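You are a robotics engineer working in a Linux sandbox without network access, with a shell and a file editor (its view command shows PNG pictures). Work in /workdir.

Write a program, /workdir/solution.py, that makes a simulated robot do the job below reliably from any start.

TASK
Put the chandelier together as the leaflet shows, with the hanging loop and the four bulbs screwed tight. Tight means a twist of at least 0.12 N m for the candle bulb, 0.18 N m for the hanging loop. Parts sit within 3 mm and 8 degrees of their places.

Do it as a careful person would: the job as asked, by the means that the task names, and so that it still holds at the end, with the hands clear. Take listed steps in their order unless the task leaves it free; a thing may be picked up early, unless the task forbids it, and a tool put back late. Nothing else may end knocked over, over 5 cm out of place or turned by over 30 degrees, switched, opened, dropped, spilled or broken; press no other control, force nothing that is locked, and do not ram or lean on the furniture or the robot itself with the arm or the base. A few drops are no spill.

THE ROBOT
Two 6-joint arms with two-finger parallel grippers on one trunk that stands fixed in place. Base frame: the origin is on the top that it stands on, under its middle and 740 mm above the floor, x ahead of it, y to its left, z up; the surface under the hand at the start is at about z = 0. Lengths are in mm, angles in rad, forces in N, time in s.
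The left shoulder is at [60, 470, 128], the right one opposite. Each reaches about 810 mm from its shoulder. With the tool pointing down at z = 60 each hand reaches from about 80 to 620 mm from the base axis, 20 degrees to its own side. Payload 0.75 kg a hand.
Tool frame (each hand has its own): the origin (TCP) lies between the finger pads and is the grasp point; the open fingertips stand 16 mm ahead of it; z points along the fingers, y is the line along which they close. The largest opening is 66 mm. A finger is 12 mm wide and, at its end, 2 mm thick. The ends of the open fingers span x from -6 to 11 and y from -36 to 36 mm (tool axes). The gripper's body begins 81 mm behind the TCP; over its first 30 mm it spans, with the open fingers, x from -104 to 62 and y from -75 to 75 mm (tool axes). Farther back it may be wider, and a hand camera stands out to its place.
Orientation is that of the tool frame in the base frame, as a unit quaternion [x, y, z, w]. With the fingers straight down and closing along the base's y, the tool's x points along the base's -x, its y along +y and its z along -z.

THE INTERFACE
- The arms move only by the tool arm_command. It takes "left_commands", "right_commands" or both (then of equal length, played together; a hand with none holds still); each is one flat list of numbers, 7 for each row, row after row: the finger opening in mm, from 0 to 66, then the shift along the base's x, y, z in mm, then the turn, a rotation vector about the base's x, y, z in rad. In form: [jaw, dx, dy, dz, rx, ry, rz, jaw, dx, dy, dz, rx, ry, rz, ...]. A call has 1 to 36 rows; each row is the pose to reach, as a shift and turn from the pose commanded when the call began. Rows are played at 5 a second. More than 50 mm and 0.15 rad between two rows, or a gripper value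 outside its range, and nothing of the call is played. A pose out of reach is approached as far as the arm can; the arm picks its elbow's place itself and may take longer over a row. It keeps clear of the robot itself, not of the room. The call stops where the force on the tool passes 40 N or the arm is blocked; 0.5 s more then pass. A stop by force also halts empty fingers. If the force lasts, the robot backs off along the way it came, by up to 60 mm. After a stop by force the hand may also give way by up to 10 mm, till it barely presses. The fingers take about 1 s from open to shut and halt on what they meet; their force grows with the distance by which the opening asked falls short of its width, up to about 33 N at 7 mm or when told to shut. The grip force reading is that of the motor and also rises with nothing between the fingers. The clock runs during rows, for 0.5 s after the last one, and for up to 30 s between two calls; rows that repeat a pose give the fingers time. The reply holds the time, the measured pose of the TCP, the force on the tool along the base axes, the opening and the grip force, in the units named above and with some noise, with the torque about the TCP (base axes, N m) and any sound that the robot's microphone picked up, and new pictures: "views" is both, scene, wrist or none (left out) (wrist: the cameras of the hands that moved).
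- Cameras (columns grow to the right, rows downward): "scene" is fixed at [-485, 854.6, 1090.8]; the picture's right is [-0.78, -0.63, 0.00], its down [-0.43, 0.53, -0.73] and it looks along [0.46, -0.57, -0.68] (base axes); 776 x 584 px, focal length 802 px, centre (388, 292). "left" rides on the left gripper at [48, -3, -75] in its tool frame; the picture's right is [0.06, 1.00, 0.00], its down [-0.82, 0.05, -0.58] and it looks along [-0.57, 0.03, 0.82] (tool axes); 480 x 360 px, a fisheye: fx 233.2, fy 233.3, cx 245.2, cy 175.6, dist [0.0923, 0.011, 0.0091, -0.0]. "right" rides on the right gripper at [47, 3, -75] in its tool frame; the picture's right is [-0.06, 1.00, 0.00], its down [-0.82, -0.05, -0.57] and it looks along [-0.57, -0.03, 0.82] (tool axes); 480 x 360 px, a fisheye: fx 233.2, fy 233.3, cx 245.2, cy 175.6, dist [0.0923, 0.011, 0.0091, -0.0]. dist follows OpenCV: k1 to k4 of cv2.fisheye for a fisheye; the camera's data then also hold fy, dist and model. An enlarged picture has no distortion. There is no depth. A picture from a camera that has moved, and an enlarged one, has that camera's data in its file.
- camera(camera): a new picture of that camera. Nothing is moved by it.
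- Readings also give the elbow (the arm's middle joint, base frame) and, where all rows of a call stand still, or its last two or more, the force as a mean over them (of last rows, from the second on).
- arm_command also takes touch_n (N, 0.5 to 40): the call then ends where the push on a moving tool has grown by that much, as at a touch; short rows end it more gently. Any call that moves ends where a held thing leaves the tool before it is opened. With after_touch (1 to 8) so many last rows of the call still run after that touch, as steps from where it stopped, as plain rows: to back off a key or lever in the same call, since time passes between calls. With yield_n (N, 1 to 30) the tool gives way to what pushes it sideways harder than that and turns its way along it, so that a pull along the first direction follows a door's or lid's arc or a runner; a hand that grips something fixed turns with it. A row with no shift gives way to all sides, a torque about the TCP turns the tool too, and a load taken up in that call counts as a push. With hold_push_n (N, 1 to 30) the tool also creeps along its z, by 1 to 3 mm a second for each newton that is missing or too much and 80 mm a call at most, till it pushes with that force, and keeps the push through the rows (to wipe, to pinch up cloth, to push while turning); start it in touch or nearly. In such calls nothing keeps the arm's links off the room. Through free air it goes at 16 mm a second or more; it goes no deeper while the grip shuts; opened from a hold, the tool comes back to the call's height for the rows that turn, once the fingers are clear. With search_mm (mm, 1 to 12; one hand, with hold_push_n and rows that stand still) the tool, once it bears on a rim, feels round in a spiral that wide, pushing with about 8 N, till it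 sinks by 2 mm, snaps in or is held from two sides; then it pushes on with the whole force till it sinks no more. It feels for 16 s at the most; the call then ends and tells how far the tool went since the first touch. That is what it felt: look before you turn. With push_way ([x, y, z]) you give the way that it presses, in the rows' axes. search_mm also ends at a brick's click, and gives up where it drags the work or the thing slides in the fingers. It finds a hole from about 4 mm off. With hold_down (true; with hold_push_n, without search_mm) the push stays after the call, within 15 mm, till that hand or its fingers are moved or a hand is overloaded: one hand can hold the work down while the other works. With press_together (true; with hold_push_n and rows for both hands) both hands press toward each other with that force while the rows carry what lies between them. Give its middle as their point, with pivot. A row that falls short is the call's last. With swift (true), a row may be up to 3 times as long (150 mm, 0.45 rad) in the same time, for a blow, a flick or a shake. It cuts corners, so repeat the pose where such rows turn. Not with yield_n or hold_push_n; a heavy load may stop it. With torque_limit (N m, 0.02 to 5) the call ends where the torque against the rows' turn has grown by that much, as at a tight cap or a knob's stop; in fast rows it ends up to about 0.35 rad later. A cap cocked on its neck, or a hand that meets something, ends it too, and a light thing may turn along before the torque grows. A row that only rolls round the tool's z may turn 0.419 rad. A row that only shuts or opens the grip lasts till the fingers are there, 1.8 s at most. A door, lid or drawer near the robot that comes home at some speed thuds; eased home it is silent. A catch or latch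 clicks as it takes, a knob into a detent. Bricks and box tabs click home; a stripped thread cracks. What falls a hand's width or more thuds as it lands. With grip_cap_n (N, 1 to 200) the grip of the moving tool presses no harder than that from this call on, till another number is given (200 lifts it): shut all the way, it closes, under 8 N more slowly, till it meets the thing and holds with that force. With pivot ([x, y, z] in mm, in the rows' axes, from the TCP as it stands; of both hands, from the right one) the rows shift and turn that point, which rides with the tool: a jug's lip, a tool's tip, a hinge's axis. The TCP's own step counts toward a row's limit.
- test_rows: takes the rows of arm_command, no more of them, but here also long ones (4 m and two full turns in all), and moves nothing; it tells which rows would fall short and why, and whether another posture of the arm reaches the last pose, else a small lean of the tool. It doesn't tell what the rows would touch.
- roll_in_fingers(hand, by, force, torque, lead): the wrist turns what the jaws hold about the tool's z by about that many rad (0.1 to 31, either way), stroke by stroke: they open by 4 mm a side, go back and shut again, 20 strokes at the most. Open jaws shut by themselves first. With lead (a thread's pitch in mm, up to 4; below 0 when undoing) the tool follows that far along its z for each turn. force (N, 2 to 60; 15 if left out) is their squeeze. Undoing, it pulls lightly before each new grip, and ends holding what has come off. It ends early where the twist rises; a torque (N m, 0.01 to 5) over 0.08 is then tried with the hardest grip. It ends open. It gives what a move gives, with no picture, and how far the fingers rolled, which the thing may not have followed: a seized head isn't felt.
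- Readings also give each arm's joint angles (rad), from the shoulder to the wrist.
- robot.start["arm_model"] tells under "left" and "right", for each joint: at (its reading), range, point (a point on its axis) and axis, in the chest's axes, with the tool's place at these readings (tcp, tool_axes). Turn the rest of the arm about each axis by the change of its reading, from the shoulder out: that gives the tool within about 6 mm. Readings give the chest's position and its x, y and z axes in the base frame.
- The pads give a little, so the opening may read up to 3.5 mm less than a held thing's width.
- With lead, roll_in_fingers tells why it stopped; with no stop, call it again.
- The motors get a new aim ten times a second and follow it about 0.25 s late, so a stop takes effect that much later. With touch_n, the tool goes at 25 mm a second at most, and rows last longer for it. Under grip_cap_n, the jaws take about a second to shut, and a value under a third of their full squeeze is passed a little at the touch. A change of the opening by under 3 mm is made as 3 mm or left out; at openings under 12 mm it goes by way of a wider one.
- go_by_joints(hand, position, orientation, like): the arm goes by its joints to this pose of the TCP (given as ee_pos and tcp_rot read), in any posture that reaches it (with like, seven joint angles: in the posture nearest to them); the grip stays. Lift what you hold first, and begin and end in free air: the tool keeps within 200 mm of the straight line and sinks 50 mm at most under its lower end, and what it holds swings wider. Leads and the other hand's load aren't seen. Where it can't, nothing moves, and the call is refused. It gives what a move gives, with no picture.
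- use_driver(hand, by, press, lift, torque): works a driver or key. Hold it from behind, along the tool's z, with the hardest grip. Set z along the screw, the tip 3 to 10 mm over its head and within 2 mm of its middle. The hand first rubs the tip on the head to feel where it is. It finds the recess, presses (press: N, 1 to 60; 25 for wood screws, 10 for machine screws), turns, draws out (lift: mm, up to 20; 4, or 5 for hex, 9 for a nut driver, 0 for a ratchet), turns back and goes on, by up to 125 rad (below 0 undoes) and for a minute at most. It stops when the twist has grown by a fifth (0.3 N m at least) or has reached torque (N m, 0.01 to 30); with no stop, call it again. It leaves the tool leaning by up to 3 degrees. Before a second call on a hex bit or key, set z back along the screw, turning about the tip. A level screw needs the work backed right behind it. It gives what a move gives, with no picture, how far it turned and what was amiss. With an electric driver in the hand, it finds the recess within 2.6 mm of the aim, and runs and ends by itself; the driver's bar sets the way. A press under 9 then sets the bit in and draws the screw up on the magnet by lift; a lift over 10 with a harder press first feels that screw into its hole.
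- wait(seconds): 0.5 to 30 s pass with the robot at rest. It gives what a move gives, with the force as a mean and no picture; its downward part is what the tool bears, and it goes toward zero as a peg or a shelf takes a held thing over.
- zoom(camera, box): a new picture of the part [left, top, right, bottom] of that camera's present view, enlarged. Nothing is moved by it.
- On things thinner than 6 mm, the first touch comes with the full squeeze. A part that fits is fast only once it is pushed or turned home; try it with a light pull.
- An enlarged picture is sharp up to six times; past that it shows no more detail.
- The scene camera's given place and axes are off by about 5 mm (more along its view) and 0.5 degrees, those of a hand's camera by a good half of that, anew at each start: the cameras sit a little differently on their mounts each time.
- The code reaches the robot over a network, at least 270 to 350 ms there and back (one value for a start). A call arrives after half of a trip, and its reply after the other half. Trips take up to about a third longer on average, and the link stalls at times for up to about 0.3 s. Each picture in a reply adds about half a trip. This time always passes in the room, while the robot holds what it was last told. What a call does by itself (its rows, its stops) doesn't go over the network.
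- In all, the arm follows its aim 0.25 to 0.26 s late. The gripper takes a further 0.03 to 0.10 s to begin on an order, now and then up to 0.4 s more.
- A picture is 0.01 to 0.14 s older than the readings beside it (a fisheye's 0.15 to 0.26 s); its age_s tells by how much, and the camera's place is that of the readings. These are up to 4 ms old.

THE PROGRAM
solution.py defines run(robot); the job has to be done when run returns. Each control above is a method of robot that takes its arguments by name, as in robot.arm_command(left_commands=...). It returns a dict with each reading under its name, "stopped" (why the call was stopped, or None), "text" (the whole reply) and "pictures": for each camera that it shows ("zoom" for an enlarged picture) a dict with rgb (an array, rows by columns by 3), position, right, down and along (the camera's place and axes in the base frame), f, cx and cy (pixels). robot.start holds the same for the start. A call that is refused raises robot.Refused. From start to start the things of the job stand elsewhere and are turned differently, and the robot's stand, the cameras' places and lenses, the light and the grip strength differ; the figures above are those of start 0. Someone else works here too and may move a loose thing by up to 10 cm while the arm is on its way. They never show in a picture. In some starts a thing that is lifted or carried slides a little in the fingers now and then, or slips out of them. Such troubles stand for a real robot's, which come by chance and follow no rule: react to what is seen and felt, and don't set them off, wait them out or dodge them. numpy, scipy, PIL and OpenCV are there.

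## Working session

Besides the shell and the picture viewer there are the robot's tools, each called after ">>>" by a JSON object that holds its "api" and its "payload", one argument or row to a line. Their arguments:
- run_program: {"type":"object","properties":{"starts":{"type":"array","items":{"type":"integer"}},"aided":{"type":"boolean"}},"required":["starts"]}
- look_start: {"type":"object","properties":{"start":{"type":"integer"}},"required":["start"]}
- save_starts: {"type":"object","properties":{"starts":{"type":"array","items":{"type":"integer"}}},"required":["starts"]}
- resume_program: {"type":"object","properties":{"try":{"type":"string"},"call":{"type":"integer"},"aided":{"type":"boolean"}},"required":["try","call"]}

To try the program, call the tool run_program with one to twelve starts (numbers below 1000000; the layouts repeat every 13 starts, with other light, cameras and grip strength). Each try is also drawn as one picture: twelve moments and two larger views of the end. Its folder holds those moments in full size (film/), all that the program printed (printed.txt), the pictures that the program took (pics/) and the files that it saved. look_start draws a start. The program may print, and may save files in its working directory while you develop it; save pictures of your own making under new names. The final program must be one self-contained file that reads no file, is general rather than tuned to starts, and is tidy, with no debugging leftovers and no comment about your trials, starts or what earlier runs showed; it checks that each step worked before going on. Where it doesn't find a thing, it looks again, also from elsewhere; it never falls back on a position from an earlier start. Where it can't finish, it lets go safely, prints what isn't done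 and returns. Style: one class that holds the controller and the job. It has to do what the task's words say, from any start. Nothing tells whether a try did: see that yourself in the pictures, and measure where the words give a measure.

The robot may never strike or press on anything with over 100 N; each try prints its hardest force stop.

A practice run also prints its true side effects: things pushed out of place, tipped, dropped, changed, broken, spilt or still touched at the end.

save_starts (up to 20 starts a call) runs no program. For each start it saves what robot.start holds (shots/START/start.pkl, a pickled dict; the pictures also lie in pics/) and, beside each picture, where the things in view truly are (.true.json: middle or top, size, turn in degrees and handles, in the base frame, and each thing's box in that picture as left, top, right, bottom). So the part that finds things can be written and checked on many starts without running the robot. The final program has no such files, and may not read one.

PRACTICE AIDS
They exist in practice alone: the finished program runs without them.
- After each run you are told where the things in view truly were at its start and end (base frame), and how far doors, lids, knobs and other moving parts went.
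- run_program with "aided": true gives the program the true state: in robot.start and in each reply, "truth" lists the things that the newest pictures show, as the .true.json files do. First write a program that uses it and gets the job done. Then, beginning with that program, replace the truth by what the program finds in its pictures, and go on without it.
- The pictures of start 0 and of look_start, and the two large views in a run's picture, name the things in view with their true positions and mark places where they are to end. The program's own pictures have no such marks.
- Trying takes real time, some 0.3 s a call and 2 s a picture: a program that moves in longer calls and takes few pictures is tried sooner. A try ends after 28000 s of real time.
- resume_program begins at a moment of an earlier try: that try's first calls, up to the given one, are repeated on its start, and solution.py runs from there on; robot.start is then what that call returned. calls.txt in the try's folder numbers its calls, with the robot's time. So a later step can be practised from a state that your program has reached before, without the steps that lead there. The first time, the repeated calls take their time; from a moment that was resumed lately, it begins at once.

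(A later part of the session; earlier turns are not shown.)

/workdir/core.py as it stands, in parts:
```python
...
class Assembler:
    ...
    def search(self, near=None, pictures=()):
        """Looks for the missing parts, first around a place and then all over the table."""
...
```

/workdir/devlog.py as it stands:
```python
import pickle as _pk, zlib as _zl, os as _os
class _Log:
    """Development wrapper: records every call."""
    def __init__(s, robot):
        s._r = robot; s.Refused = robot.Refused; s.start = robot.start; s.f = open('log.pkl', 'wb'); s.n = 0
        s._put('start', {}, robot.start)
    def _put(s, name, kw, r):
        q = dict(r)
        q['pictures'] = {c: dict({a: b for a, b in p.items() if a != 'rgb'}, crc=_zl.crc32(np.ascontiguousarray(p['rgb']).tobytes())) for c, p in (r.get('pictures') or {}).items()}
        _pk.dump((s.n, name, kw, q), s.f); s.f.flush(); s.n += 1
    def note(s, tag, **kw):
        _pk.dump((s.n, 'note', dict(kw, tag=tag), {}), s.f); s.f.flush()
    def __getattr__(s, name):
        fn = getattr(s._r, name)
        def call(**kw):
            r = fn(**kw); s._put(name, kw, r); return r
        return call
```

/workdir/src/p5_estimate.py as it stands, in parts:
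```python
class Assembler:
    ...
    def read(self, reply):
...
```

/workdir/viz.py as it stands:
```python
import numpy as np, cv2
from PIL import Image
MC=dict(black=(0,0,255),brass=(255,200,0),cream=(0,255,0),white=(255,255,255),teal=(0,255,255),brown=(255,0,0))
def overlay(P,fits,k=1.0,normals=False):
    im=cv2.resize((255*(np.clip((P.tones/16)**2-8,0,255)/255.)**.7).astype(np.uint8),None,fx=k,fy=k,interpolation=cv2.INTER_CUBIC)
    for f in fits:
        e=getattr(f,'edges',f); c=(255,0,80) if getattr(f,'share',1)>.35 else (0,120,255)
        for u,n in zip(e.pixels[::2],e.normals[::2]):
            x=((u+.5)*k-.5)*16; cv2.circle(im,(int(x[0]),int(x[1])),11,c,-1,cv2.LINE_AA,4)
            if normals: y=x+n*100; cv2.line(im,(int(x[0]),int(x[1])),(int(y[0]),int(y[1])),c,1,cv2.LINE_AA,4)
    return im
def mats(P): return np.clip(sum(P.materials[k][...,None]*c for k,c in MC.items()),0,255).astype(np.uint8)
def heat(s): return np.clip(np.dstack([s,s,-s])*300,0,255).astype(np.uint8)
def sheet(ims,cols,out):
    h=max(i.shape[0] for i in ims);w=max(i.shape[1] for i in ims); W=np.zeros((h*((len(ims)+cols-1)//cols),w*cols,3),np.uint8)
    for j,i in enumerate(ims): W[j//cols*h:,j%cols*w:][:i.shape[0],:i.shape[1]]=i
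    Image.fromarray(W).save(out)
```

```bash
cd /workdir && cat src/p8*.py
```

```text
    # ------------------------------------------------------------ Planning

    def over(self, seat, height):
        """The point at this height on a seat's axis."""
        return apply(self.where(seat.parent) @ seat.place, height * UP)

    def around(self, point, without=()):
        """The obstacles other than those that stand at this point."""
        cylinders = self.obstacles(without)
        return cylinders[np.linalg.norm(cylinders[:, :2] - point[:2], axis=1) > 8]

    def grip_pose(self, kind, position, heading, lean):
        """The tool's pose when it grips a part of this kind that stands at this position."""
        axes, grip = hand_axes(heading, lean), GRIPS[kind]
        return pose(position + grip.height * UP - axes @ grip.point, axes)

    def crowding(self, arm, tool, opening, cylinders, margin=0):
        """How poor a pose is, by its nearness to things and to the limits of the arm."""
        stretch = self.stretch(arm, tool)
        swing = abs(np.angle(-complex(*tool[:2, 0]) / complex(*stretch[:2])))
        if np.linalg.norm(stretch) > REACH - 2 or swing > 2.75:
            return np.inf
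        gaps = self.gaps(tool, opening, cylinders) - margin
        return (np.inf if gaps.min() < 0 else np.exp(-gaps / 7).sum() + 0.02 * swing ** 2
                + np.exp((np.linalg.norm(stretch) - REACH) / 15) + np.exp((150 - np.linalg.norm(stretch[:2])) / 25))

    def stances(self, arm, kind, position, lean, rise, opening, cylinders, headings=HEADINGS, slant=False):
        """The ways to grip a part at this position and 'rise' higher up, as (cost, heading), best first."""
        found = []
        for heading in headings:
            tool = self.grip_pose(kind, position, heading, lean)
            cost = self.crowding(arm, drawn_back(tool, rise) if slant else raised(tool, rise), opening, cylinders)
            found.append((cost + self.crowding(arm, tool, opening, cylinders) if cost < np.inf else cost, heading))
        return sorted(entry for entry in found if entry[0] < np.inf)

    def grips(self, arm, part, lean):
        """The ways to pick a part up, those like an earlier attempt last. The fingers have to pass
        on either side of the loop's ring."""
        place, headings, grip = self.where(part), HEADINGS, GRIPS[part.kind]
        if part.kind == "loop":
            headings = np.arctan2(place[1, 0], place[0, 0]) + np.linspace(-0.5, 0.5, 9) + np.c_[[0, np.pi]]
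        ways = self.stances(arm, part.kind, place[:3, 3], lean, self.hover(part.kind), min(grip.width + 16, OPEN),
                            self.obstacles([part]), np.ravel(headings), lean < 0)
        return sorted((cost + sum(3 * np.exp(-3 * np.linalg.norm(hand_axes(heading, lean) - axes)) for axes in part.tried),
                       heading) for cost, heading in ways)

    def approach(self, plan, height):
        """The tool's pose at this height above its grip on the part. A hand that leans backward,
        to keep off the arm's own foot, comes in along its fingers."""
        tool = self.grip_pose(plan.part.kind, self.where(plan.part)[:3, 3], plan.heading, plan.lean)
        return drawn_back(tool, height) if plan.lean < 0 else raised(tool, height)

    def hover(self, kind):
        """How far above its grip the hand waits for a look at a part."""
        return max(apply(piece.place, piece.rims)[:, 2].max() for piece in PIECES[kind]) - GRIPS[kind].height + 35

    def deliveries(self, arm, seat, lean):
        """The ways to bring a part down onto a seat."""
        grip = GRIPS[seat.kind]
        position = self.over(seat, seat.rest + grip.drop)
        return self.stances(arm, seat.kind, position, lean, seat.entry + 20 - seat.rest - grip.drop,
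                            min(grip.width + 8, OPEN), self.around(position, [arm]))

    def plan(self, parts, seat):
        """The best way to take one of these parts to a seat, or None."""
        plans = []
        for arm in self.arms:
            for lean in LEANS:
                for delivery, _ in self.deliveries(arm, seat, lean)[:1]:
                    plans += [Record(cost=cost + delivery + (1.5 if lean > 0 else 4) * lean ** 2, arm=arm, part=part,
                                     lean=lean, heading=heading)
                              for part in parts for cost, heading in self.grips(arm, part, lean)[:5]]
        for plan in sorted(plans, key=lambda entry: entry.cost)[:40]:
            inward = pose(-3 * unit((self.where(plan.part)[:3, 3] - plan.arm.points[1]) * [1, 1, 0]))
            heights = np.linspace(self.hover(plan.part.kind), -3, 8)
            if self.allowed(plan.arm, [inward @ self.approach(plan, height) for height in heights]):
                return plan
        return None

    def free_spots(self, part):
        """Seats on the bare table, the roomiest and nearest first. For a bulb, the empty holes of the rack."""
        if part.kind == "bulb":
            taken = np.reshape([bulb.pose[:3, 3] for bulb in self.loose("bulb")], (-1, 3))
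            return [Record(kind="bulb", parent=None, place=pose(hole), entry=20.0, rest=IN_RACK)
                    for hole in self.holes[::-1] if (np.linalg.norm(taken - hole, axis=1) > 30).all()]
        spots = np.mgrid[20:400:20, -400:401:20, 0:1].reshape(3, -1).T.astype(float)
        feet = np.min([np.linalg.norm((spots - arm.points[1])[:, :2], axis=1) for arm in self.arms], axis=0)
        room = np.minimum(self.room(spots, self.obstacles([part])), feet - 150)
        order = np.argsort(0.03 * np.linalg.norm(spots - self.where(part)[:3, 3], axis=1) - np.minimum(room, 70))
        return [Record(kind=part.kind, parent=None, place=pose(spots[k]), entry=15.0, rest=0.0)
                for k in order if room[k] > 40][:80:8]

    def watch(self, arm, target):
        """Takes a hand to where its camera sees from the side what the other hand does at this
        point. Tells whether there is such a place."""
        limbs, here, options = self.limbs(self.other(arm)), self.where(arm), []
        cylinders = np.vstack([self.obstacles(self.arms), limbs + [0, 0, 0, -200, 200]])
        screens = np.vstack([self.around(target, self.arms), limbs])
        for distance, swing, lean in SIDE_VIEWS:
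            tool = self.view_pose(arm, target, distance, swing, lean, 1.1 - lean)
            cost = self.crowding(arm, tool, OPEN, cylinders, 25)
            if cost < np.inf:
                sight = target + np.linspace(60 / distance, 1, 24)[:, None] * ((tool @ arm.mount)[:3, 3] - target)
                options.append((cost + np.exp((15 - self.room(sight, screens).min()) / 10) + distance / 300
                                + np.linalg.norm((tool - here)[:3, 3]) / 1500, tool))
        for _, tool in sorted(options, key=lambda entry: entry[0])[:12]:
            if self.allowed(arm, [tool]):
                arm.order = OPEN
                self.travel(arm, tool, False)
                return True
        return False

    # ------------------------------------------------------------ Handling

    def pick(self, plan):
        """Picks a part up from the table."""
        arm, part, grip = plan.arm, plan.part, GRIPS[plan.part.kind]
        rise = self.hover(part.kind)
        part.tried.append(hand_axes(plan.heading, plan.lean))
        arm.order = OPEN
        self.travel(arm, self.approach(plan, rise))
        self.doubt(part, [3, 3, 0, 0, 0, 0.1 * (part.kind == "loop")])
        self.look(arm)
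        self.look_at(part, arm)
        arm.order = min(grip.width + 16, OPEN)
        self.settle(arm, self.approach(plan, rise - 12), 2)
        self.slide(arm, self.approach(plan, 6), 8)
        self.settle(arm, self.approach(plan, 0), 1.5)
        self.doubt(part, [1, 1, 0, 0, 0, 0])
        self.look_at(part, arm)
        self.settle(arm, self.approach(plan, 0), 0.8)
        self.set_fingers(arm, 0, grip.force, 8)
        self.take_hold(arm, part)
        tool = raised(self.where(arm), 4)
        self.move(arm, [tool, *line(tool, drawn_back(tool, rise - 12) if plan.lean < 0 else raised(tool, 20), 6)])
        self.look(arm, apply(self.where(part), grip.height * UP), 75)

    def look_at(self, part, arm):
        """A close look at a part on the table. If it is not there, it counts as missing."""
        if not self.look_closely([arm], apply(part.pose, GRIPS[part.kind].height * UP), [part], 75):
            self.lose(part)
            raise Setback(f"the {part.kind} is not where it was expected")

    def lose(self, part):
        part.last = self.where(part)[:3, 3]
        part.pose, part.parent, part.tried = None, None, []

    def take_hold(self, arm, part):
        """The fingers have centred the part between them."""
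        if not self.holds(arm, part.kind):
            raise Setback(f"the fingers did not shut on the {part.kind}")
        if part.kind == "bulb":
            self.holes.append(part.pose[:3, 3] * [1, 1, 0])
        held = inverse(self.where(arm)) @ part.pose
        axis, centre = held[:3, 2], apply(held, GRIPS[part.kind].height * UP)
        axes = turn(np.cross(axis, unit(axis * [1, 0, 1]))) @ held[:3, :3]
        held = pose(centre * [1, 0, 1] - GRIPS[part.kind].height * axes[:, 2], axes)
        self.assume(part, arm, held, [1.5, 0.6, 1.5, 0.015, 0.04, 0.03 * (part.kind == "loop")])
        arm.load = part

    def lean(self, arm):
        """How far the hand leans when its load is upright."""
        return np.arctan2(-arm.load.pose[0, 2], -arm.load.pose[2, 2])

    def carry_pose(self, arm, position, heading):
        """The tool's pose that holds its load upright at this position."""
        axes = hand_axes(heading, self.lean(arm))
        axes = turn(np.cross(axes @ arm.load.pose[:3, 2], UP)) @ axes
        return pose(position - axes @ arm.load.pose[:3, 3], axes)

    def enter(self, arm, seat, goal, eyes):
        """Brings the load onto the top of its rod or post. goal(height) is the tool's pose for it."""
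        part, lean, depth = arm.load, self.lean(arm), min(seat.entry - seat.rest + 1, 8)
        for attempt in range(6):
            self.doubt(part, [2, 0.2, 2, 0.005, 0.08, 0.03 * (part.kind == "loop")])
            self.doubt(self.frame, [1, 1, 0, 0, 0, 0.01])
            if not self.look_closely(eyes, self.over(seat, seat.entry + 15), [part, self.frame]):
                raise Setback(f"the {part.kind} or its seat is not where it was expected")
            if abs(self.lean(arm) - lean) > 0.15:
                raise Setback(f"the {part.kind} has turned in the fingers")
            self.settle(arm, goal(seat.entry + 6), 1.0)
            self.look_closely(eyes, self.over(seat, seat.entry + 10), [part])
            aside = pose(turn(2.1 * attempt * UP)[0] * (attempt > 1))
            self.settle(arm, aside @ goal(seat.entry + 6), 0.6)
            self.sink(arm, apply(aside, self.over(seat, seat.entry - depth)), depth - 4)
            self.doubt(part, [1, 0.1, 1.5, 0.005, 0.06, 0])
            self.doubt(self.frame, [0.7, 0.7, 0, 0, 0, 0.007])
            seen = self.look_closely(eyes, self.over(seat, seat.entry + 5), [part])
            x, y, z = apply(inverse(self.frame.pose @ seat.place), self.where(part)[:3, 3])
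            if seen and np.hypot(x, y) < 2.5 and z < seat.entry - 2.5:
                return
            self.press(arm, raised(self.where(arm), max(seat.entry + 15 - z, 10)), 5)
        raise Setback(f"the {part.kind} does not go onto its seat")

    def lower(self, arm, seat, goal):
        """Lowers the load to where it is let go. The joints' friction can feel like a first touch."""
        height = seat.rest + GRIPS[seat.kind].drop
        for force in (18, 22, 26):
            self.press(arm, goal(height), 5, touch_n=force)
            if self.where(arm.load)[2, 3] < self.over(seat, height + 8)[2]:
                return self.sink(arm, self.over(seat, height), 2)
        self.press(arm, goal(seat.entry + 20), 5)
        raise Setback(f"the {seat.kind} sticks on its way down")

    def put(self, arm, seat):
        """Sets the load down on a seat and makes sure that it sits there."""
        part, ways = arm.load, self.deliveries(arm, seat, self.lean(arm))
        if not ways:
            raise Setback(f"the {part.kind} cannot be brought to its seat as it is held")

        def goal(height):
            return self.carry_pose(arm, self.over(seat, height), ways[0][1])

        eyes = [arm]
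        self.travel(arm, goal(seat.entry + 20))
        if seat.parent is not None:
            eyes += [self.other(arm)] * self.watch(self.other(arm), self.over(seat, seat.entry + 10))
            self.enter(arm, seat, goal, eyes)
        self.lower(arm, seat, goal)
        self.set_fingers(arm, min(GRIPS[part.kind].width + 6, OPEN))
        self.let_go(arm, seat)
        self.slide(arm, raised(self.where(arm), max(seat.entry - seat.rest, self.hover(part.kind) - 20) + 20), 10)
        if not (self.look_closely(eyes, self.over(seat, seat.rest + 25), [part]) and self.sits(seat)):
            raise Setback(f"the {part.kind} does not sit as it should")

    def let_go(self, arm, seat):
        """The load is taken to have dropped onto this seat."""
        part, held = arm.load, inverse(self.where(seat.parent)) @ self.where(arm.load)
        place = pose(apply(seat.place, seat.rest * UP), turn(np.arctan2(held[1, 0], held[0, 0]) * UP))
        self.assume(part, seat.parent, place, [1, 1, 2, 0.02, 0.02, 0.05 * (part.kind == "loop")])
        self.doubt(self.frame, [1, 1, 0, 0, 0, 0.01])
        arm.load, seat.part, part.tried = None, part, []

    def sits(self, seat):
        """Whether the part on a seat is within 3 mm and 8 degrees of its place, or of its way down its thread."""
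        place = inverse(seat.place) @ seat.part.pose
        lowest = THREADS[seat.kind].home if seat.kind in THREADS else seat.rest
        off = place[:3, 3] - np.clip(place[2, 3], lowest, seat.rest) * UP
        return seat.parent is None or np.linalg.norm(off) < 3 and place[2, 2] > np.cos(np.radians(8))

    # ------------------------------------------------------------ Screwing

    def steady_frame(self, arm):
        """Grips a post, clear of where the other hand turns above the rod."""
        options = []
        for post in POSTS:
            foot = (self.frame.pose @ post)[:3, 3]
            for lean in (0.4, -0.2, -0.4):
                for cost, heading in self.stances(arm, "post", foot, lean, 50, 44, self.around(foot)):
                    balls = apply(inverse(self.frame.pose) @ self.grip_pose("post", foot, heading, lean), HAND_BALLS[:, :3])
                    gaps = np.hypot(np.maximum(np.hypot(*balls.T[:2]) - 110, 0), np.maximum(235 - balls[:, 2], 0))
                    options.append((cost + np.exp((25 + HAND_BALLS[:, 3] - gaps) / 10).sum(), post, heading, lean))
        if not options:
            raise Setback("no post of the frame can be held")
        _, post, heading, lean = min(options, key=lambda entry: entry[0])

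        def goal(height):
            return raised(self.grip_pose("post", (self.frame.pose @ post)[:3, 3], heading, lean), height)

        arm.order = 44
        self.travel(arm, goal(55))
        if not self.look_closely([arm], goal(0)[:3, 3], [self.frame]):
            raise Setback("the frame is not where it was expected")
        self.settle(arm, goal(45), 2)
        self.slide(arm, goal(0), 8)
        self.settle(arm, goal(0), 0.8)
        self.set_fingers(arm, 0, GRIPS["post"].force, 8)
        if not self.holds(arm, "post"):
            raise Setback("the fingers did not shut on the post")

    def withdraw(self, arm, opening):
        """Opens the fingers and lifts them clear of what they stood around."""
        self.set_fingers(arm, opening)
        self.slide(arm, raised(self.where(arm), 65), 10)

    def stroke_arc(self, arm, seat):
        """The headings at which a stroke begins and ends. The fingers have to stand on either side of the loop's ring."""
        end = self.azimuth(arm, self.over(seat, 0)) - STROKE / 2
        if seat.kind == "loop":
            ring = self.where(seat.part)[:2, 0]
            return end + STROKE - (end + STROKE - np.arctan2(ring[1], ring[0])) % np.pi, end
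        return end + STROKE, end

    def screwing_arm(self, seat):
        """The arm that can best turn the part on this seat."""
        position, costs = self.over(seat, seat.rest), []
        for arm in self.arms:
            headings = self.azimuth(arm, position) + np.linspace(-STROKE / 2, STROKE / 2, 9)
            ways = self.stances(arm, seat.kind, position, 0, self.hover(seat.kind), SCREW_OPENING,
                                self.around(position), headings)
            costs.append(sum(cost for cost, _ in ways) if len(ways) == len(headings) else np.inf)
        if min(costs) == np.inf:
            raise Setback(f"no arm can turn the {seat.kind}")
        return self.arms[np.argmin(costs)]

    def screw_pose(self, seat, heading, rise=0.0):
        return self.grip_pose(seat.kind, self.over(seat, seat.part.pose[2, 3] + rise), heading, 0)

    def heading(self, arm, near):
        """The heading of a hand, within half a turn of the given one."""
        return near + np.angle(-complex(*self.where(arm)[:2, 0]) / np.exp(1j * near))

    def regrip(self, arm, seat):
        """Turns the open fingers back around the part on a seat, and shuts them on it."""
        part, (start, end) = seat.part, self.stroke_arc(arm, seat)
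        headings = np.arange(start, self.heading(arm, end + STROKE / 2), -0.135)[::-1]
        if len(headings) > 1:
            self.move(arm, [self.screw_pose(seat, heading) for heading in headings])
        self.doubt(self.frame, [0.7, 0.7, 0, 0, 0, 0.01])
        if not self.look_closely([arm], self.over(seat, part.pose[2, 3] + 20), [part]):
            raise Setback(f"the {part.kind} is no longer on its seat")
        if part.kind == "loop":
            start += np.angle(np.exp(2j * (self.stroke_arc(arm, seat)[0] - start))) / 2
        self.settle(arm, self.screw_pose(seat, start), 0.8)
        self.set_fingers(arm, 0, GRIPS[part.kind].force, 7)
        if not self.holds(arm, part.kind):
            raise Setback(f"the fingers did not shut on the {part.kind}")
        return start, end

    def wind(self, arm):
        """Turns the wrist on by a small step and gives the twist that it then reads."""
        return self.send(arm, [arm.aim @ pose(axes=turn(0.03 * UP))] * 2)[arm.name + "_moment"][2]

    def stroke(self, arm, seat, home, friction):
        """Turns the part on a seat as far as the wrist goes, while easing the seat back toward its
        home. Tells whether the part then resists the full twist beyond the wrist's own friction."""
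        part, thread, (start, end) = seat.part, THREADS[seat.kind], self.regrip(arm, seat)
        back = home - self.over(seat, 0)
        back *= 2 / max(np.linalg.norm(back), 2)
        angles = np.linspace(0, start - end, int((start - end) / 0.125) + 2)[1:]
        reply = self.drive(arm, [pose(back * angle / angles[-1])
                                 @ self.screw_pose(seat, start - angle, -1 - thread.pitch * angle / (2 * np.pi))
                                 for angle in angles], learn=False, torque_limit=thread.stop)
        tight = "torque" in (reply["stopped"] or "") and any(self.wind(arm) > friction + thread.twist for _ in range(12))
        angle = start - self.heading(arm, end + STROKE / 2)
        self.set_fingers(arm, SCREW_OPENING, rows=4)
        part.pose = raised(part.pose, -thread.pitch * angle / (2 * np.pi)) @ pose(axes=turn(-angle * UP))
        self.doubt(part, [0.2, 0.2, 0.4, 0.01, 0.01, 0.15 * (part.kind == "loop")])
        return tight and part.pose[2, 3] < thread.home + 2

    def screw(self, seat):
        """Screws the part on a seat down till it is tight. The frame is held against the loop's twist."""
        thread, arm, rise = THREADS[seat.kind], self.screwing_arm(seat), self.hover(seat.kind)
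        other, start, home = self.other(arm), self.stroke_arc(arm, seat)[0], self.over(seat, 0)
        if seat.kind == "loop":
            self.steady_frame(other)
        elif np.linalg.norm(self.limbs(other)[:, :2] - home[:2], axis=1).min() < 180:
            self.park(other)
        arm.order = SCREW_OPENING
        self.travel(arm, self.screw_pose(seat, start, rise))
        if not self.look_closely([arm], self.over(seat, seat.rest + 20), [seat.part]):
            raise Setback(f"the {seat.kind} is no longer on its seat")
        friction = np.mean([self.wind(arm) for _ in range(4)][1:])
        self.settle(arm, self.screw_pose(seat, start, rise - 12), 2)
        self.slide(arm, self.screw_pose(seat, start), 8)
        strokes = round(2 * (seat.rest - thread.home) / thread.pitch) + 8
        if not any(self.stroke(arm, seat, home, friction) for _ in range(strokes)):
            raise Setback(f"the {seat.kind} does not become tight")
        self.withdraw(arm, SCREW_OPENING)
        if seat.kind == "loop":
            self.withdraw(other, 44)
```

```bash
cd /workdir && cat src/p9*.py; cat devfull.py
```

```text
    # ------------------------------------------------------------ The job

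    def fetch(self, seat):
        """Puts a part on this seat. A part that no arm can take there from where it stands is only
        moved to a better place."""
        if not self.loose(seat.kind):
            self.search()
        parts = self.loose(seat.kind)
        if not parts:
            raise Setback(f"no {seat.kind} is to be found")
        for target in [seat, *self.free_spots(parts[0])]:
            plan = self.plan(parts, target)
            if plan is not None:
                self.pick(plan)
                return self.put(plan.arm, target)
        raise Setback(f"no {seat.kind} can be taken to its seat")

    def set_down(self, arm):
        """Puts the load back on the table or in its rack, so that it can be gripped anew."""
        self.look(arm, self.where(arm.load)[:3, 3], 75)
        for spot in self.free_spots(arm.load):
            if self.deliveries(arm, spot, self.lean(arm)):
                return self.put(arm, spot)
        raise Setback(f"there is no place to set the {arm.load.kind} down")

    def free_hands(self):
        """Notes what has slipped away, lifts the empty hands clear and sets down what is still held."""
        self.read(self.robot.wait(seconds=0.5))
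        for arm in self.arms:
            part = arm.load
            if part is not None and not self.holds(arm, part.kind):
                below = [seat for seat in self.seats if seat.kind == part.kind and seat.part is None
                         and np.linalg.norm((self.over(seat, 0) - self.where(part)[:3, 3])[:2]) < 12]
                if below:
                    self.let_go(arm, below[0])
                else:
                    self.lose(part)
                arm.load = None
        for arm in sorted(self.arms, key=lambda hand: hand.load is not None):
            tool = self.where(arm)
            if arm.load is not None:
                self.set_down(arm)
                continue
            if arm.order == 0:
                self.set_fingers(arm, min(arm.opening + 6, OPEN))
            if tool[2, 3] < 180:
                at_frame = self.frame.pose is not None and np.linalg.norm((tool - self.frame.pose)[:2, 3]) < 140
                self.press(arm, raised(tool, 50) if at_frame else drawn_back(tool, 40), 8)

    def inspect(self):
        """Looks the frame over with both hands, and takes back each step whose part is not in its place."""
        seats, scores = [seat for seat in self.seats if seat.part is not None], []
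        bodies = [self.frame] + [seat.part for seat in seats]
        self.doubt(self.frame, [3, 3, 0, 0, 0, 0.03])
        for arm in self.arms:
            middle, arm.order = self.frame.pose[:3, 3] + 70 * UP, OPEN
            for _ in self.views(arm, [(middle, *view) for view in FRAME_VIEWS[:3]]):
                self.look(arm, middle, 170)
                scores.append([body.seen for body in bodies])
        seen = np.max(scores, axis=0) > 0.35
        if not seen[0]:
            self.doubt(self.frame, [40, 40, 0, 0, 0, 0.2])
            self.find_frame_from(self.arms[0])
            raise Setback("the frame has been moved")
        for seat, there in zip(seats, seen[1:]):
            if not (there and self.sits(seat)):
                self.lose(seat.part)
                seat.part, seat.done = None, False

    def recover(self):
        """After a setback, frees the hands and finds out anew where things are."""
        self.free_hands()
        self.inspect()
        for part in self.missing():
            if part.pose is None:
                self.search(part.last)

    def complete(self, seat):
        """Does one step of the leaflet. It tries again after a setback."""
        troubled = False
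        for _ in range(10):
            try:
                if troubled:
                    self.recover()
                    troubled = False
                if not all(earlier.done for earlier in self.seats[:self.seats.index(seat)]):
                    return
                if seat.part is None:
                    self.fetch(seat)
                if seat.part is not None:
                    if seat.kind in THREADS:
                        self.screw(seat)
                    seat.done = True
                    return
            except (Setback, self.robot.Refused) as setback:
                print(f"Setback: {setback}.")
                troubled = True
        raise Setback(f"the {seat.kind} could not be fitted")

    def to_do(self):
        return [seat for seat in self.seats if not seat.done]

    def assemble(self):
        """Does the steps in their order, looks the result over and leaves the hands clear."""
        try:
            self.survey()
            for _ in range(2 * len(self.seats)):
                if self.to_do():
                    self.complete(self.to_do()[0])
                    if not self.to_do():
                        self.inspect()
        except (Setback, self.robot.Refused) as setback:
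            print(f"Giving up: {setback}.")
        for action, *arms in [(self.free_hands,), *[(self.park, arm) for arm in self.arms]]:
            try:
                action(*arms)
            except (Setback, self.robot.Refused) as setback:
                print(f"Setback: {setback}.")
        left = [seat.kind for seat in self.to_do()]
        print("Not done: " + ", ".join(left) + "." if left else "The chandelier is put together.")


def run(robot):
    Assembler(robot).assemble()
"""dev wrapper for whole runs: compact log, overlays, snapshots for resume"""
import os; os.environ.setdefault('OMP_NUM_THREADS','1'); os.environ.setdefault('OPENBLAS_NUM_THREADS','1')
import sys,time,pickle,traceback; sys.path.insert(0,'/workdir')
from core import *
import viz
cv2.setNumThreads(1)
exec(open('/workdir/devlog.py').read())
np.set_printoptions(suppress=True,linewidth=200,precision=1)
NM={'drip dish':'dish','candle collar':'collar','candle sleeve':'sleeve','center vase':'vase','neck bead':'bead','candle bulb':'bulb'}
class Full(Assembler):
    base=0
    def __init__(s,robot):
        s.np=0; s.init(robot); super().__init__(s.log)
    def init(s,robot):
        s.log=s.robot=_Log(robot); os.makedirs('ov',exist_ok=True); os.makedirs('st',exist_ok=True); s.f=open('dev.txt','w',buffering=1); s.truth=None; s.last=robot.start
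    def p(s,*a): print(f'[{s.base+s.log.n-1}]',*a,file=s.f)
    def read(s,r):
        s.last=r
        if r.get('stopped'): s.p('  STOPPED',r['stopped'][:110])
        for l in r['text'].split('\n'):
            if 'sound' in l.lower() or 'heard' in l.lower(): s.p('  SOUND',l[:100])
        return super().read(r)
    def match(s,P,*a,**k):
        fits=super().match(P,*a,**k); s.np+=1
        viz.Image.fromarray(viz.overlay(P,fits)).save(f'ov/{s.np:03d}.jpg',quality=88)
        s.p(f'    pic {s.np}',P.arm.name[0],' '.join(f'{b.kind}:{b.seen:.2f}' for b in s.known() if b.in_view>0))
        return fits
    def take_picture(s,*a,**k):
        P=super().take_picture(*a,**k); return P
    def fr(s): return f'frame {s.frame.pose[:2,3]} {np.degrees(turn_vector(s.frame.pose[:3,:3])[2]):.1f}'
    def held(s,a):
        b=a.load; return f'held {apply(b.pose,GRIPS[b.kind].height*UP)} lean {np.arctan2(-b.pose[0,2],-b.pose[2,2]):.2f} w {a.opening} f {s.last[a.name+"_grasp_force"]}'
    def survey(s):
        super().survey(); s.p('SURVEY',s.fr(),'leaflet',None if s.leaflet is None else s.leaflet[:2,3],[(b.kind,None if b.pose is None else b.pose[:2,3].round().tolist()) for b in s.parts],'t',s.last['clock'])
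    def save(s,name):
        pickle.dump(dict({k:v for k,v in s.__dict__.items() if k not in('robot','log','f','last')},base=s.base+s.log.n-1),open(f'st/{name}.pkl','wb'))
    def complete(s,seat):
        k=[i for i,x in enumerate(s.seats) if x is seat][0]
        if seat.done: return
        s.save(k); s.p('STEP',k,seat.kind,'t',s.last.get('clock'),'cpu',round(time.process_time())); super().complete(seat)
    def pick(s,p):
        s.p(' pick',p.part.kind,p.arm.name,s.where(p.part)[:2,3],'lean',p.lean,'hd',round(np.degrees(p.heading)),'cost',round(p.cost,2)); super().pick(p); s.p(' picked',s.held(p.arm))
    def settle(s,a,goal,tol):
        n=s.log.n; super().settle(a,goal,tol); t=s.where(a); s.p('   settle',tol,'n',s.log.n-n,'err',apply(t,s.tip(a))-apply(goal,s.tip(a)),f'{np.linalg.norm(difference(t,goal)[3:]):.3f}')
    def watch(s,a,t):
        r=super().watch(a,t); s.p('  watch',r,a.name,s.where(a.camera)[:3,3]-t); return r
    def enter(s,a,seat,goal,eyes):
        s.seat=seat; super().enter(a,seat,goal,eyes); s.p('  entered')
    def look_closely(s,arms,t,bodies):
        r=super().look_closely(arms,t,bodies); b=bodies[0]; txt=''
        if b.kind!='frame':
            P=inverse(s.frame.pose)@s.where(b); q=min((P[:3,3]-x.place[:3,3] for x in s.seats),key=np.linalg.norm); txt=f'{b.kind} at {q} tilt {np.degrees(P[:2,2])} '+(s.held(b.parent) if b.parent is not None and b.parent.kind=='hand' else '')
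        s.p('   look',r,txt,s.fr(),'F',s.last[arms[0].name+'_contact_force']); return r
    def let_go(s,a,seat,*k):
        s.p('  let go at',s.where(a.load)[:3,3]-s.over(seat,seat.rest),'F',s.last[a.name+'_contact_force']); super().let_go(a,seat,*k)
    def screw(s,seat):
        s.save('screw%d'%[i for i,x in enumerate(s.seats) if x is seat][0]); s.p(' SCREW'); super().screw(seat)
    def drive(s,a,tools,*k,**o):
        r=super().drive(a,tools,*k,**o)
        if 'torque_limit' in o: s.p('  stroke',a.name,'q6',a.joints[5].round(2),'M',r[a.name+'_moment'],'F',r[a.name+'_contact_force'],'w',a.opening)
        return r
    def wind(s,a):
        m=super().wind(a); s.p('   wind',m); return m
    def recover(s,*a):
        s.p('SETBACK',sys.exc_info()[1]); s.save(f'setback{s.base+s.log.n-1}'); super().recover(*a)
    def search(s,*a,**k):
        s.p(' search',[b.kind for b in s.missing()]); super().search(*a,**k); s.p(' searched, missing',[b.kind for b in s.missing()])
    def park(s,a,*k): s.p('  park',a.name); super().park(a,*k)
def restore(robot,path,cls=Full):
    A=cls.__new__(cls); A.__dict__.update(pickle.load(open(path,'rb'))); A.init(robot); A.survey=lambda: None; return A
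def go(A):
    try: A.assemble()
    except Exception: traceback.print_exc(file=A.f); print(traceback.format_exc()[-600:])
    A.p('END t',A.last.get('clock'),'cpu',round(time.process_time()),'pics',A.np)
```

```bash
cd /workdir && ls runs | tail -30 && cat devlog.py && grep -h -A3 "let go" runs/030*start100/dev.txt | head -40
```

```text
027_start1
027_start4
027_start7
028_start1
028_start10
028_start4
028_start7
029_start1
029_start3
029_start6
029_start9
030_start100
030_start101
030_start102
030_start103
030_start104
030_start105
030_start106
030_start107
030_start108
030_start109
030_start111
031_start112
031_start113
031_start114
031_start115
031_start116
031_start117
031_start118
031_start119
import pickle as _pk, zlib as _zl, os as _os
class _Log:
    """Development wrapper: records every call."""
    def __init__(s, robot):
        s._r = robot; s.Refused = robot.Refused; s.start = robot.start; s.f = open('log.pkl', 'wb'); s.n = 0
        s._put('start', {}, robot.start)
    def _put(s, name, kw, r):
        q = dict(r)
        q['pictures'] = {c: dict({a: b for a, b in p.items() if a != 'rgb'}, crc=_zl.crc32(np.ascontiguousarray(p['rgb']).tobytes())) for c, p in (r.get('pictures') or {}).items()}
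        _pk.dump((s.n, name, kw, q), s.f); s.f.flush(); s.n += 1
    def note(s, tag, **kw):
        _pk.dump((s.n, 'note', dict(kw, tag=tag), {}), s.f); s.f.flush()
    def __getattr__(s, name):
        fn = getattr(s._r, name)
        def call(**kw):
            r = fn(**kw); s._put(name, kw, r); return r
        return call
[67]   let go at [-0.6  0.2  0.9] F [-0.5, -0.6, -2.1]
[70]     pic 27 r frame:0.66 vase:0.40 dish:0.71 collar:0.64
[71]     pic 28 l frame:0.73 vase:0.61 sleeve:0.73 sleeve:0.67
[71]    look True vase at [-0.2 -0.8 41.6] tilt [ 0.1 -0. ]  frame [187.   31.7] 0.5 F [-1.1, -2.8, -1.9]
--
[99]   let go at [ 0.3 -0.4 -0.1] F [-1.9, -5.3, -1.0]
[102]     pic 39 r frame:0.68 vase:0.41 dish:0.80 dish:0.74 bead:0.90 collar:0.80 collar:0.89 collar:0.76 collar:0.91
[103]     pic 40 l frame:0.80 vase:0.71 loop:0.88 bead:0.86 sleeve:0.73 sleeve:0.68 sleeve:0.55
[103]    look True bead at [  0.5  -0.2 109.5] tilt [ 0.1 -0.3]  frame [186.4  31.4] 0.5 F [0.5, 1.2, -1.4]
--
[133]   let go at [ 0.1 -0.6 -1. ] F [-1.2, -4.0, -2.6]
[136]     pic 51 r frame:0.81 vase:0.17 loop:0.53 bead:0.75 collar:0.80
[137]     pic 52 l frame:0.78 vase:0.68 loop:0.67 bead:0.70 sleeve:0.73 sleeve:0.67 sleeve:0.62
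[137]    look True loop at [  0.1  -0.3 144.3] tilt [-0.2  0.2]  frame [186.3  31.2] 0.5 F [-1.7, -9.5, -5.1]
--
[266]   let go at [-1.7  0.8  2.2] F [-1.9, 1.5, -2.6]
[269]     pic 77 l frame:0.65 vase:0.79 dish:0.84 collar:0.64
[270]     pic 78 r frame:0.84 dish:0.68 dish:0.65 dish:0.91 collar:0.82 collar:0.00
[270]    look True dish at [-0.6  0.7 42.6] tilt [-0.1  0. ]  frame [186.8  29.8] 3.5 F [2.6, -3.8, 0.0]
--
[294]   let go at [ 0.2 -0.5  0.3] F [-0.2, 1.1, -0.8]
[297]     pic 89 l frame:0.80 vase:0.00 dish:0.92 sleeve:0.93
[298]     pic 90 r frame:0.83 vase:0.77 dish:0.87 dish:0.53 dish:0.71 bead:0.74
[298]    look True dish at [-0.7 -0.1 42.2] tilt [-0.2  0.4]  frame [186.6  30. ] 4.1 F [1.5, 5.1, -2.1]
--
[337]   let go at [-0.4  0.6  1. ] F [0.6, -2.6, -0.3]
[340]     pic 101 l frame:0.90 dish:0.91 sleeve:0.90 sleeve:0.97 sleeve:1.00
[341]     pic 102 r frame:0.72 vase:0.80 dish:0.62 dish:0.93 sleeve:1.00
[341]    look True dish at [ 0.4 -0.1 42.6] tilt [0.3 0.4]  frame [186.4  30.7] 2.9 F [0.2, -6.5, 1.6]
--
[372]   let go at [-0.2 -1.7  0.6] F [1.7, -2.8, 1.1]
[375]     pic 113 l frame:0.96 bulb:0.77 bulb:1.00 dish:0.89
[376]     pic 114 r frame:0.93 bulb:1.00 dish:0.79 dish:0.80 collar:0.80
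[376]    look True dish at [-0.4 -0.1 42.5] tilt [-0.   0.1]  frame [186.8  30.2] 2.6 F [-2.2, 6.0, -2.1]
--
[421]   let go at [-0.8  1.2  7.2] F [-2.3, 1.9, -1.9]
[424]     pic 130 l frame:0.51 vase:0.50 dish:0.75 collar:0.53 collar:0.87
[425]     pic 131 r frame:0.71 dish:0.60 collar:0.41 collar:0.72
[425]    look True collar at [-1.   0.  45.2] tilt [0.7 0.9]  frame [186.7  30.6] 2.8 F [2.5, -4.5, 0.1]
--
```

```bash
cd /workdir; cat sub.py stats.py; nproc; free -g
```

```text
def sub(f,a,b):
    f=f if '/' in f or f.endswith('.py') else __import__('glob').glob(f'/workdir/src/{f}_*')[0]
    s=open(f).read(); assert s.count(a)==1,(f,s.count(a),a); open(f,'w').write(s.replace(a,b))
def between(f,a,b,new):
    f=f if '/' in f or f.endswith('.py') else __import__('glob').glob(f'/workdir/src/{f}_*')[0]
    s=open(f).read(); i=s.index(a); j=s.index(b,i+1) if b else len(s); open(f,'w').write(s[:i]+new+s[j:])
import sys,re,glob,numpy as np
np.set_printoptions(suppress=True,linewidth=200,precision=2)
def arr(s): return np.array([float(x) for x in s.split()])
from collections import defaultdict
att=defaultdict(list); seen=defaultdict(list)
for d in sorted(glob.glob(f'/workdir/runs/{sys.argv[1]}_start*')):
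    try: T=open(d+'/dev.txt').read()
    except: continue
    steps=re.split(r'\n(?=\[\d+\] STEP)',T)[1:]
    line=[]
    for s in steps:
        k,kind=re.search(r'STEP (\d+) (\w+)',s).groups()
        H=[(arr(a),float(b),float(c)) for a,b,c in re.findall(r'held \[([^\]]*)\] lean (\S+) w (\S+)',s)]
        n=(len(re.findall(r'look \w+ \w+ at .* held',s))+2)//3
        att[kind].append(n); line.append(str(n))
        if len(H)>1:
            dd=H[1][0]-H[0][0]
            if np.abs(dd).max()>1.5 or abs(H[1][1]-H[0][1])>0.05 or abs(H[1][2]-H[0][2])>0.6: print('   slide?',d[-8:],k,kind,H[0],H[1])
            g={'vase':(2,0,10),'bead':(2,0,7),'loop':(.5,0,10.5),'dish':(2,0,7.5),'collar':(2,0,9.5),'sleeve':(2,0,4),'bulb':(.5,0,4)}[kind]
            if np.abs(H[0][0]-g).max()>2.5: print('   poor grip',d[-8:],k,kind,H[0])
    print(d[-8:],' '.join(line),'| setbacks',len(re.findall('SETBACK',T)),'thuds',len(re.findall('thud',T)), re.findall(r'END t (\S+)',T))
for k,v in att.items(): print(k,np.bincount(v))
2
               total        used        free      shared  buff/cache   available
Mem:               3           0           3           0           0           3
Swap:              0           0           0
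```

```bash
cd /workdir && cat > tmp/sitstat.py <<'E'
import re,glob,sys,numpy as np
from collections import defaultdict
np.set_printoptions(suppress=True,linewidth=200,precision=1)
D=defaultdict(list)
for d in sorted(glob.glob(f'/workdir/runs/{sys.argv[1]}_start*')):
    L=open(d+'/dev.txt').read().split('\n')
    for i,l in enumerate(L):
        if 'let go at' in l:
            for m in L[i+1:i+8]:
                r=re.search(r'look (\w+) (\w+) at \[([^\]]*)\] tilt \[([^\]]*)\]',m)
                if r:
                    D[r[2]].append([*map(float,r[3].split()),*map(float,r[4].split()),r[1]=='True',int(d.split('start')[1])]); break
rest=dict(vase=42,bead=110,loop=145.7,dish=42,collar=44.3,sleeve=60.3,bulb=106)
for k,v in D.items():
    v=np.array(v); v[:,2]-=rest[k]; off=np.linalg.norm(v[:,:3],axis=1); t=np.hypot(v[:,3],v[:,4])
    print(k,len(v),'dz',np.percentile(v[:,2],[0,10,50,90,100]),'xy',np.percentile(np.hypot(v[:,0],v[:,1]),[50,90,100]),'tilt',np.percentile(t,[50,90,100]),'unseen',(v[:,5]==0).sum())
    for r in v[(off>2.3)|(t>5)]: print('    ',r)
E
python3 tmp/sitstat.py 030
```

```text
vase 11 dz [-0.5 -0.5 -0.4 -0.3 -0.3] xy [0.4 0.9 0.9] tilt [0.1 0.4 0.5] unseen 0
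bead 11 dz [-0.6 -0.6 -0.5 -0.4 -0.4] xy [0.6 0.7 1.2] tilt [0.2 0.3 0.4] unseen 0
loop 11 dz [-1.4 -1.1 -0.9 -0.8 -0.8] xy [0.2 0.5 0.6] tilt [0.4 0.9 0.9] unseen 0
dish 44 dz [-0.6  0.2  0.5  0.7  0.8] xy [0.8 1.1 1.4] tilt [0.1 0.4 1.5] unseen 0
collar 44 dz [0.  0.8 1.2 1.4 1.6] xy [0.8 1.5 1.7] tilt [0.7 1.4 1.7] unseen 1
sleeve 40 dz [-4.3  0.9  1.2  1.4  1.6] xy [0.6 0.9 1.6] tilt [0.1 0.3 0.9] unseen 0
     [ -0.    0.5  -4.3   0.1   0.9   1.  106. ]
bulb 40 dz [0.3 0.5 0.7 1.  2.1] xy [0.5 1.  2.8] tilt [0.2 0.3 1.7] unseen 0
     [  0.4   1.1   2.1   0.    0.6   1.  106. ]
     [  1.    2.6   1.   -0.2  -1.4   1.  108. ]
```

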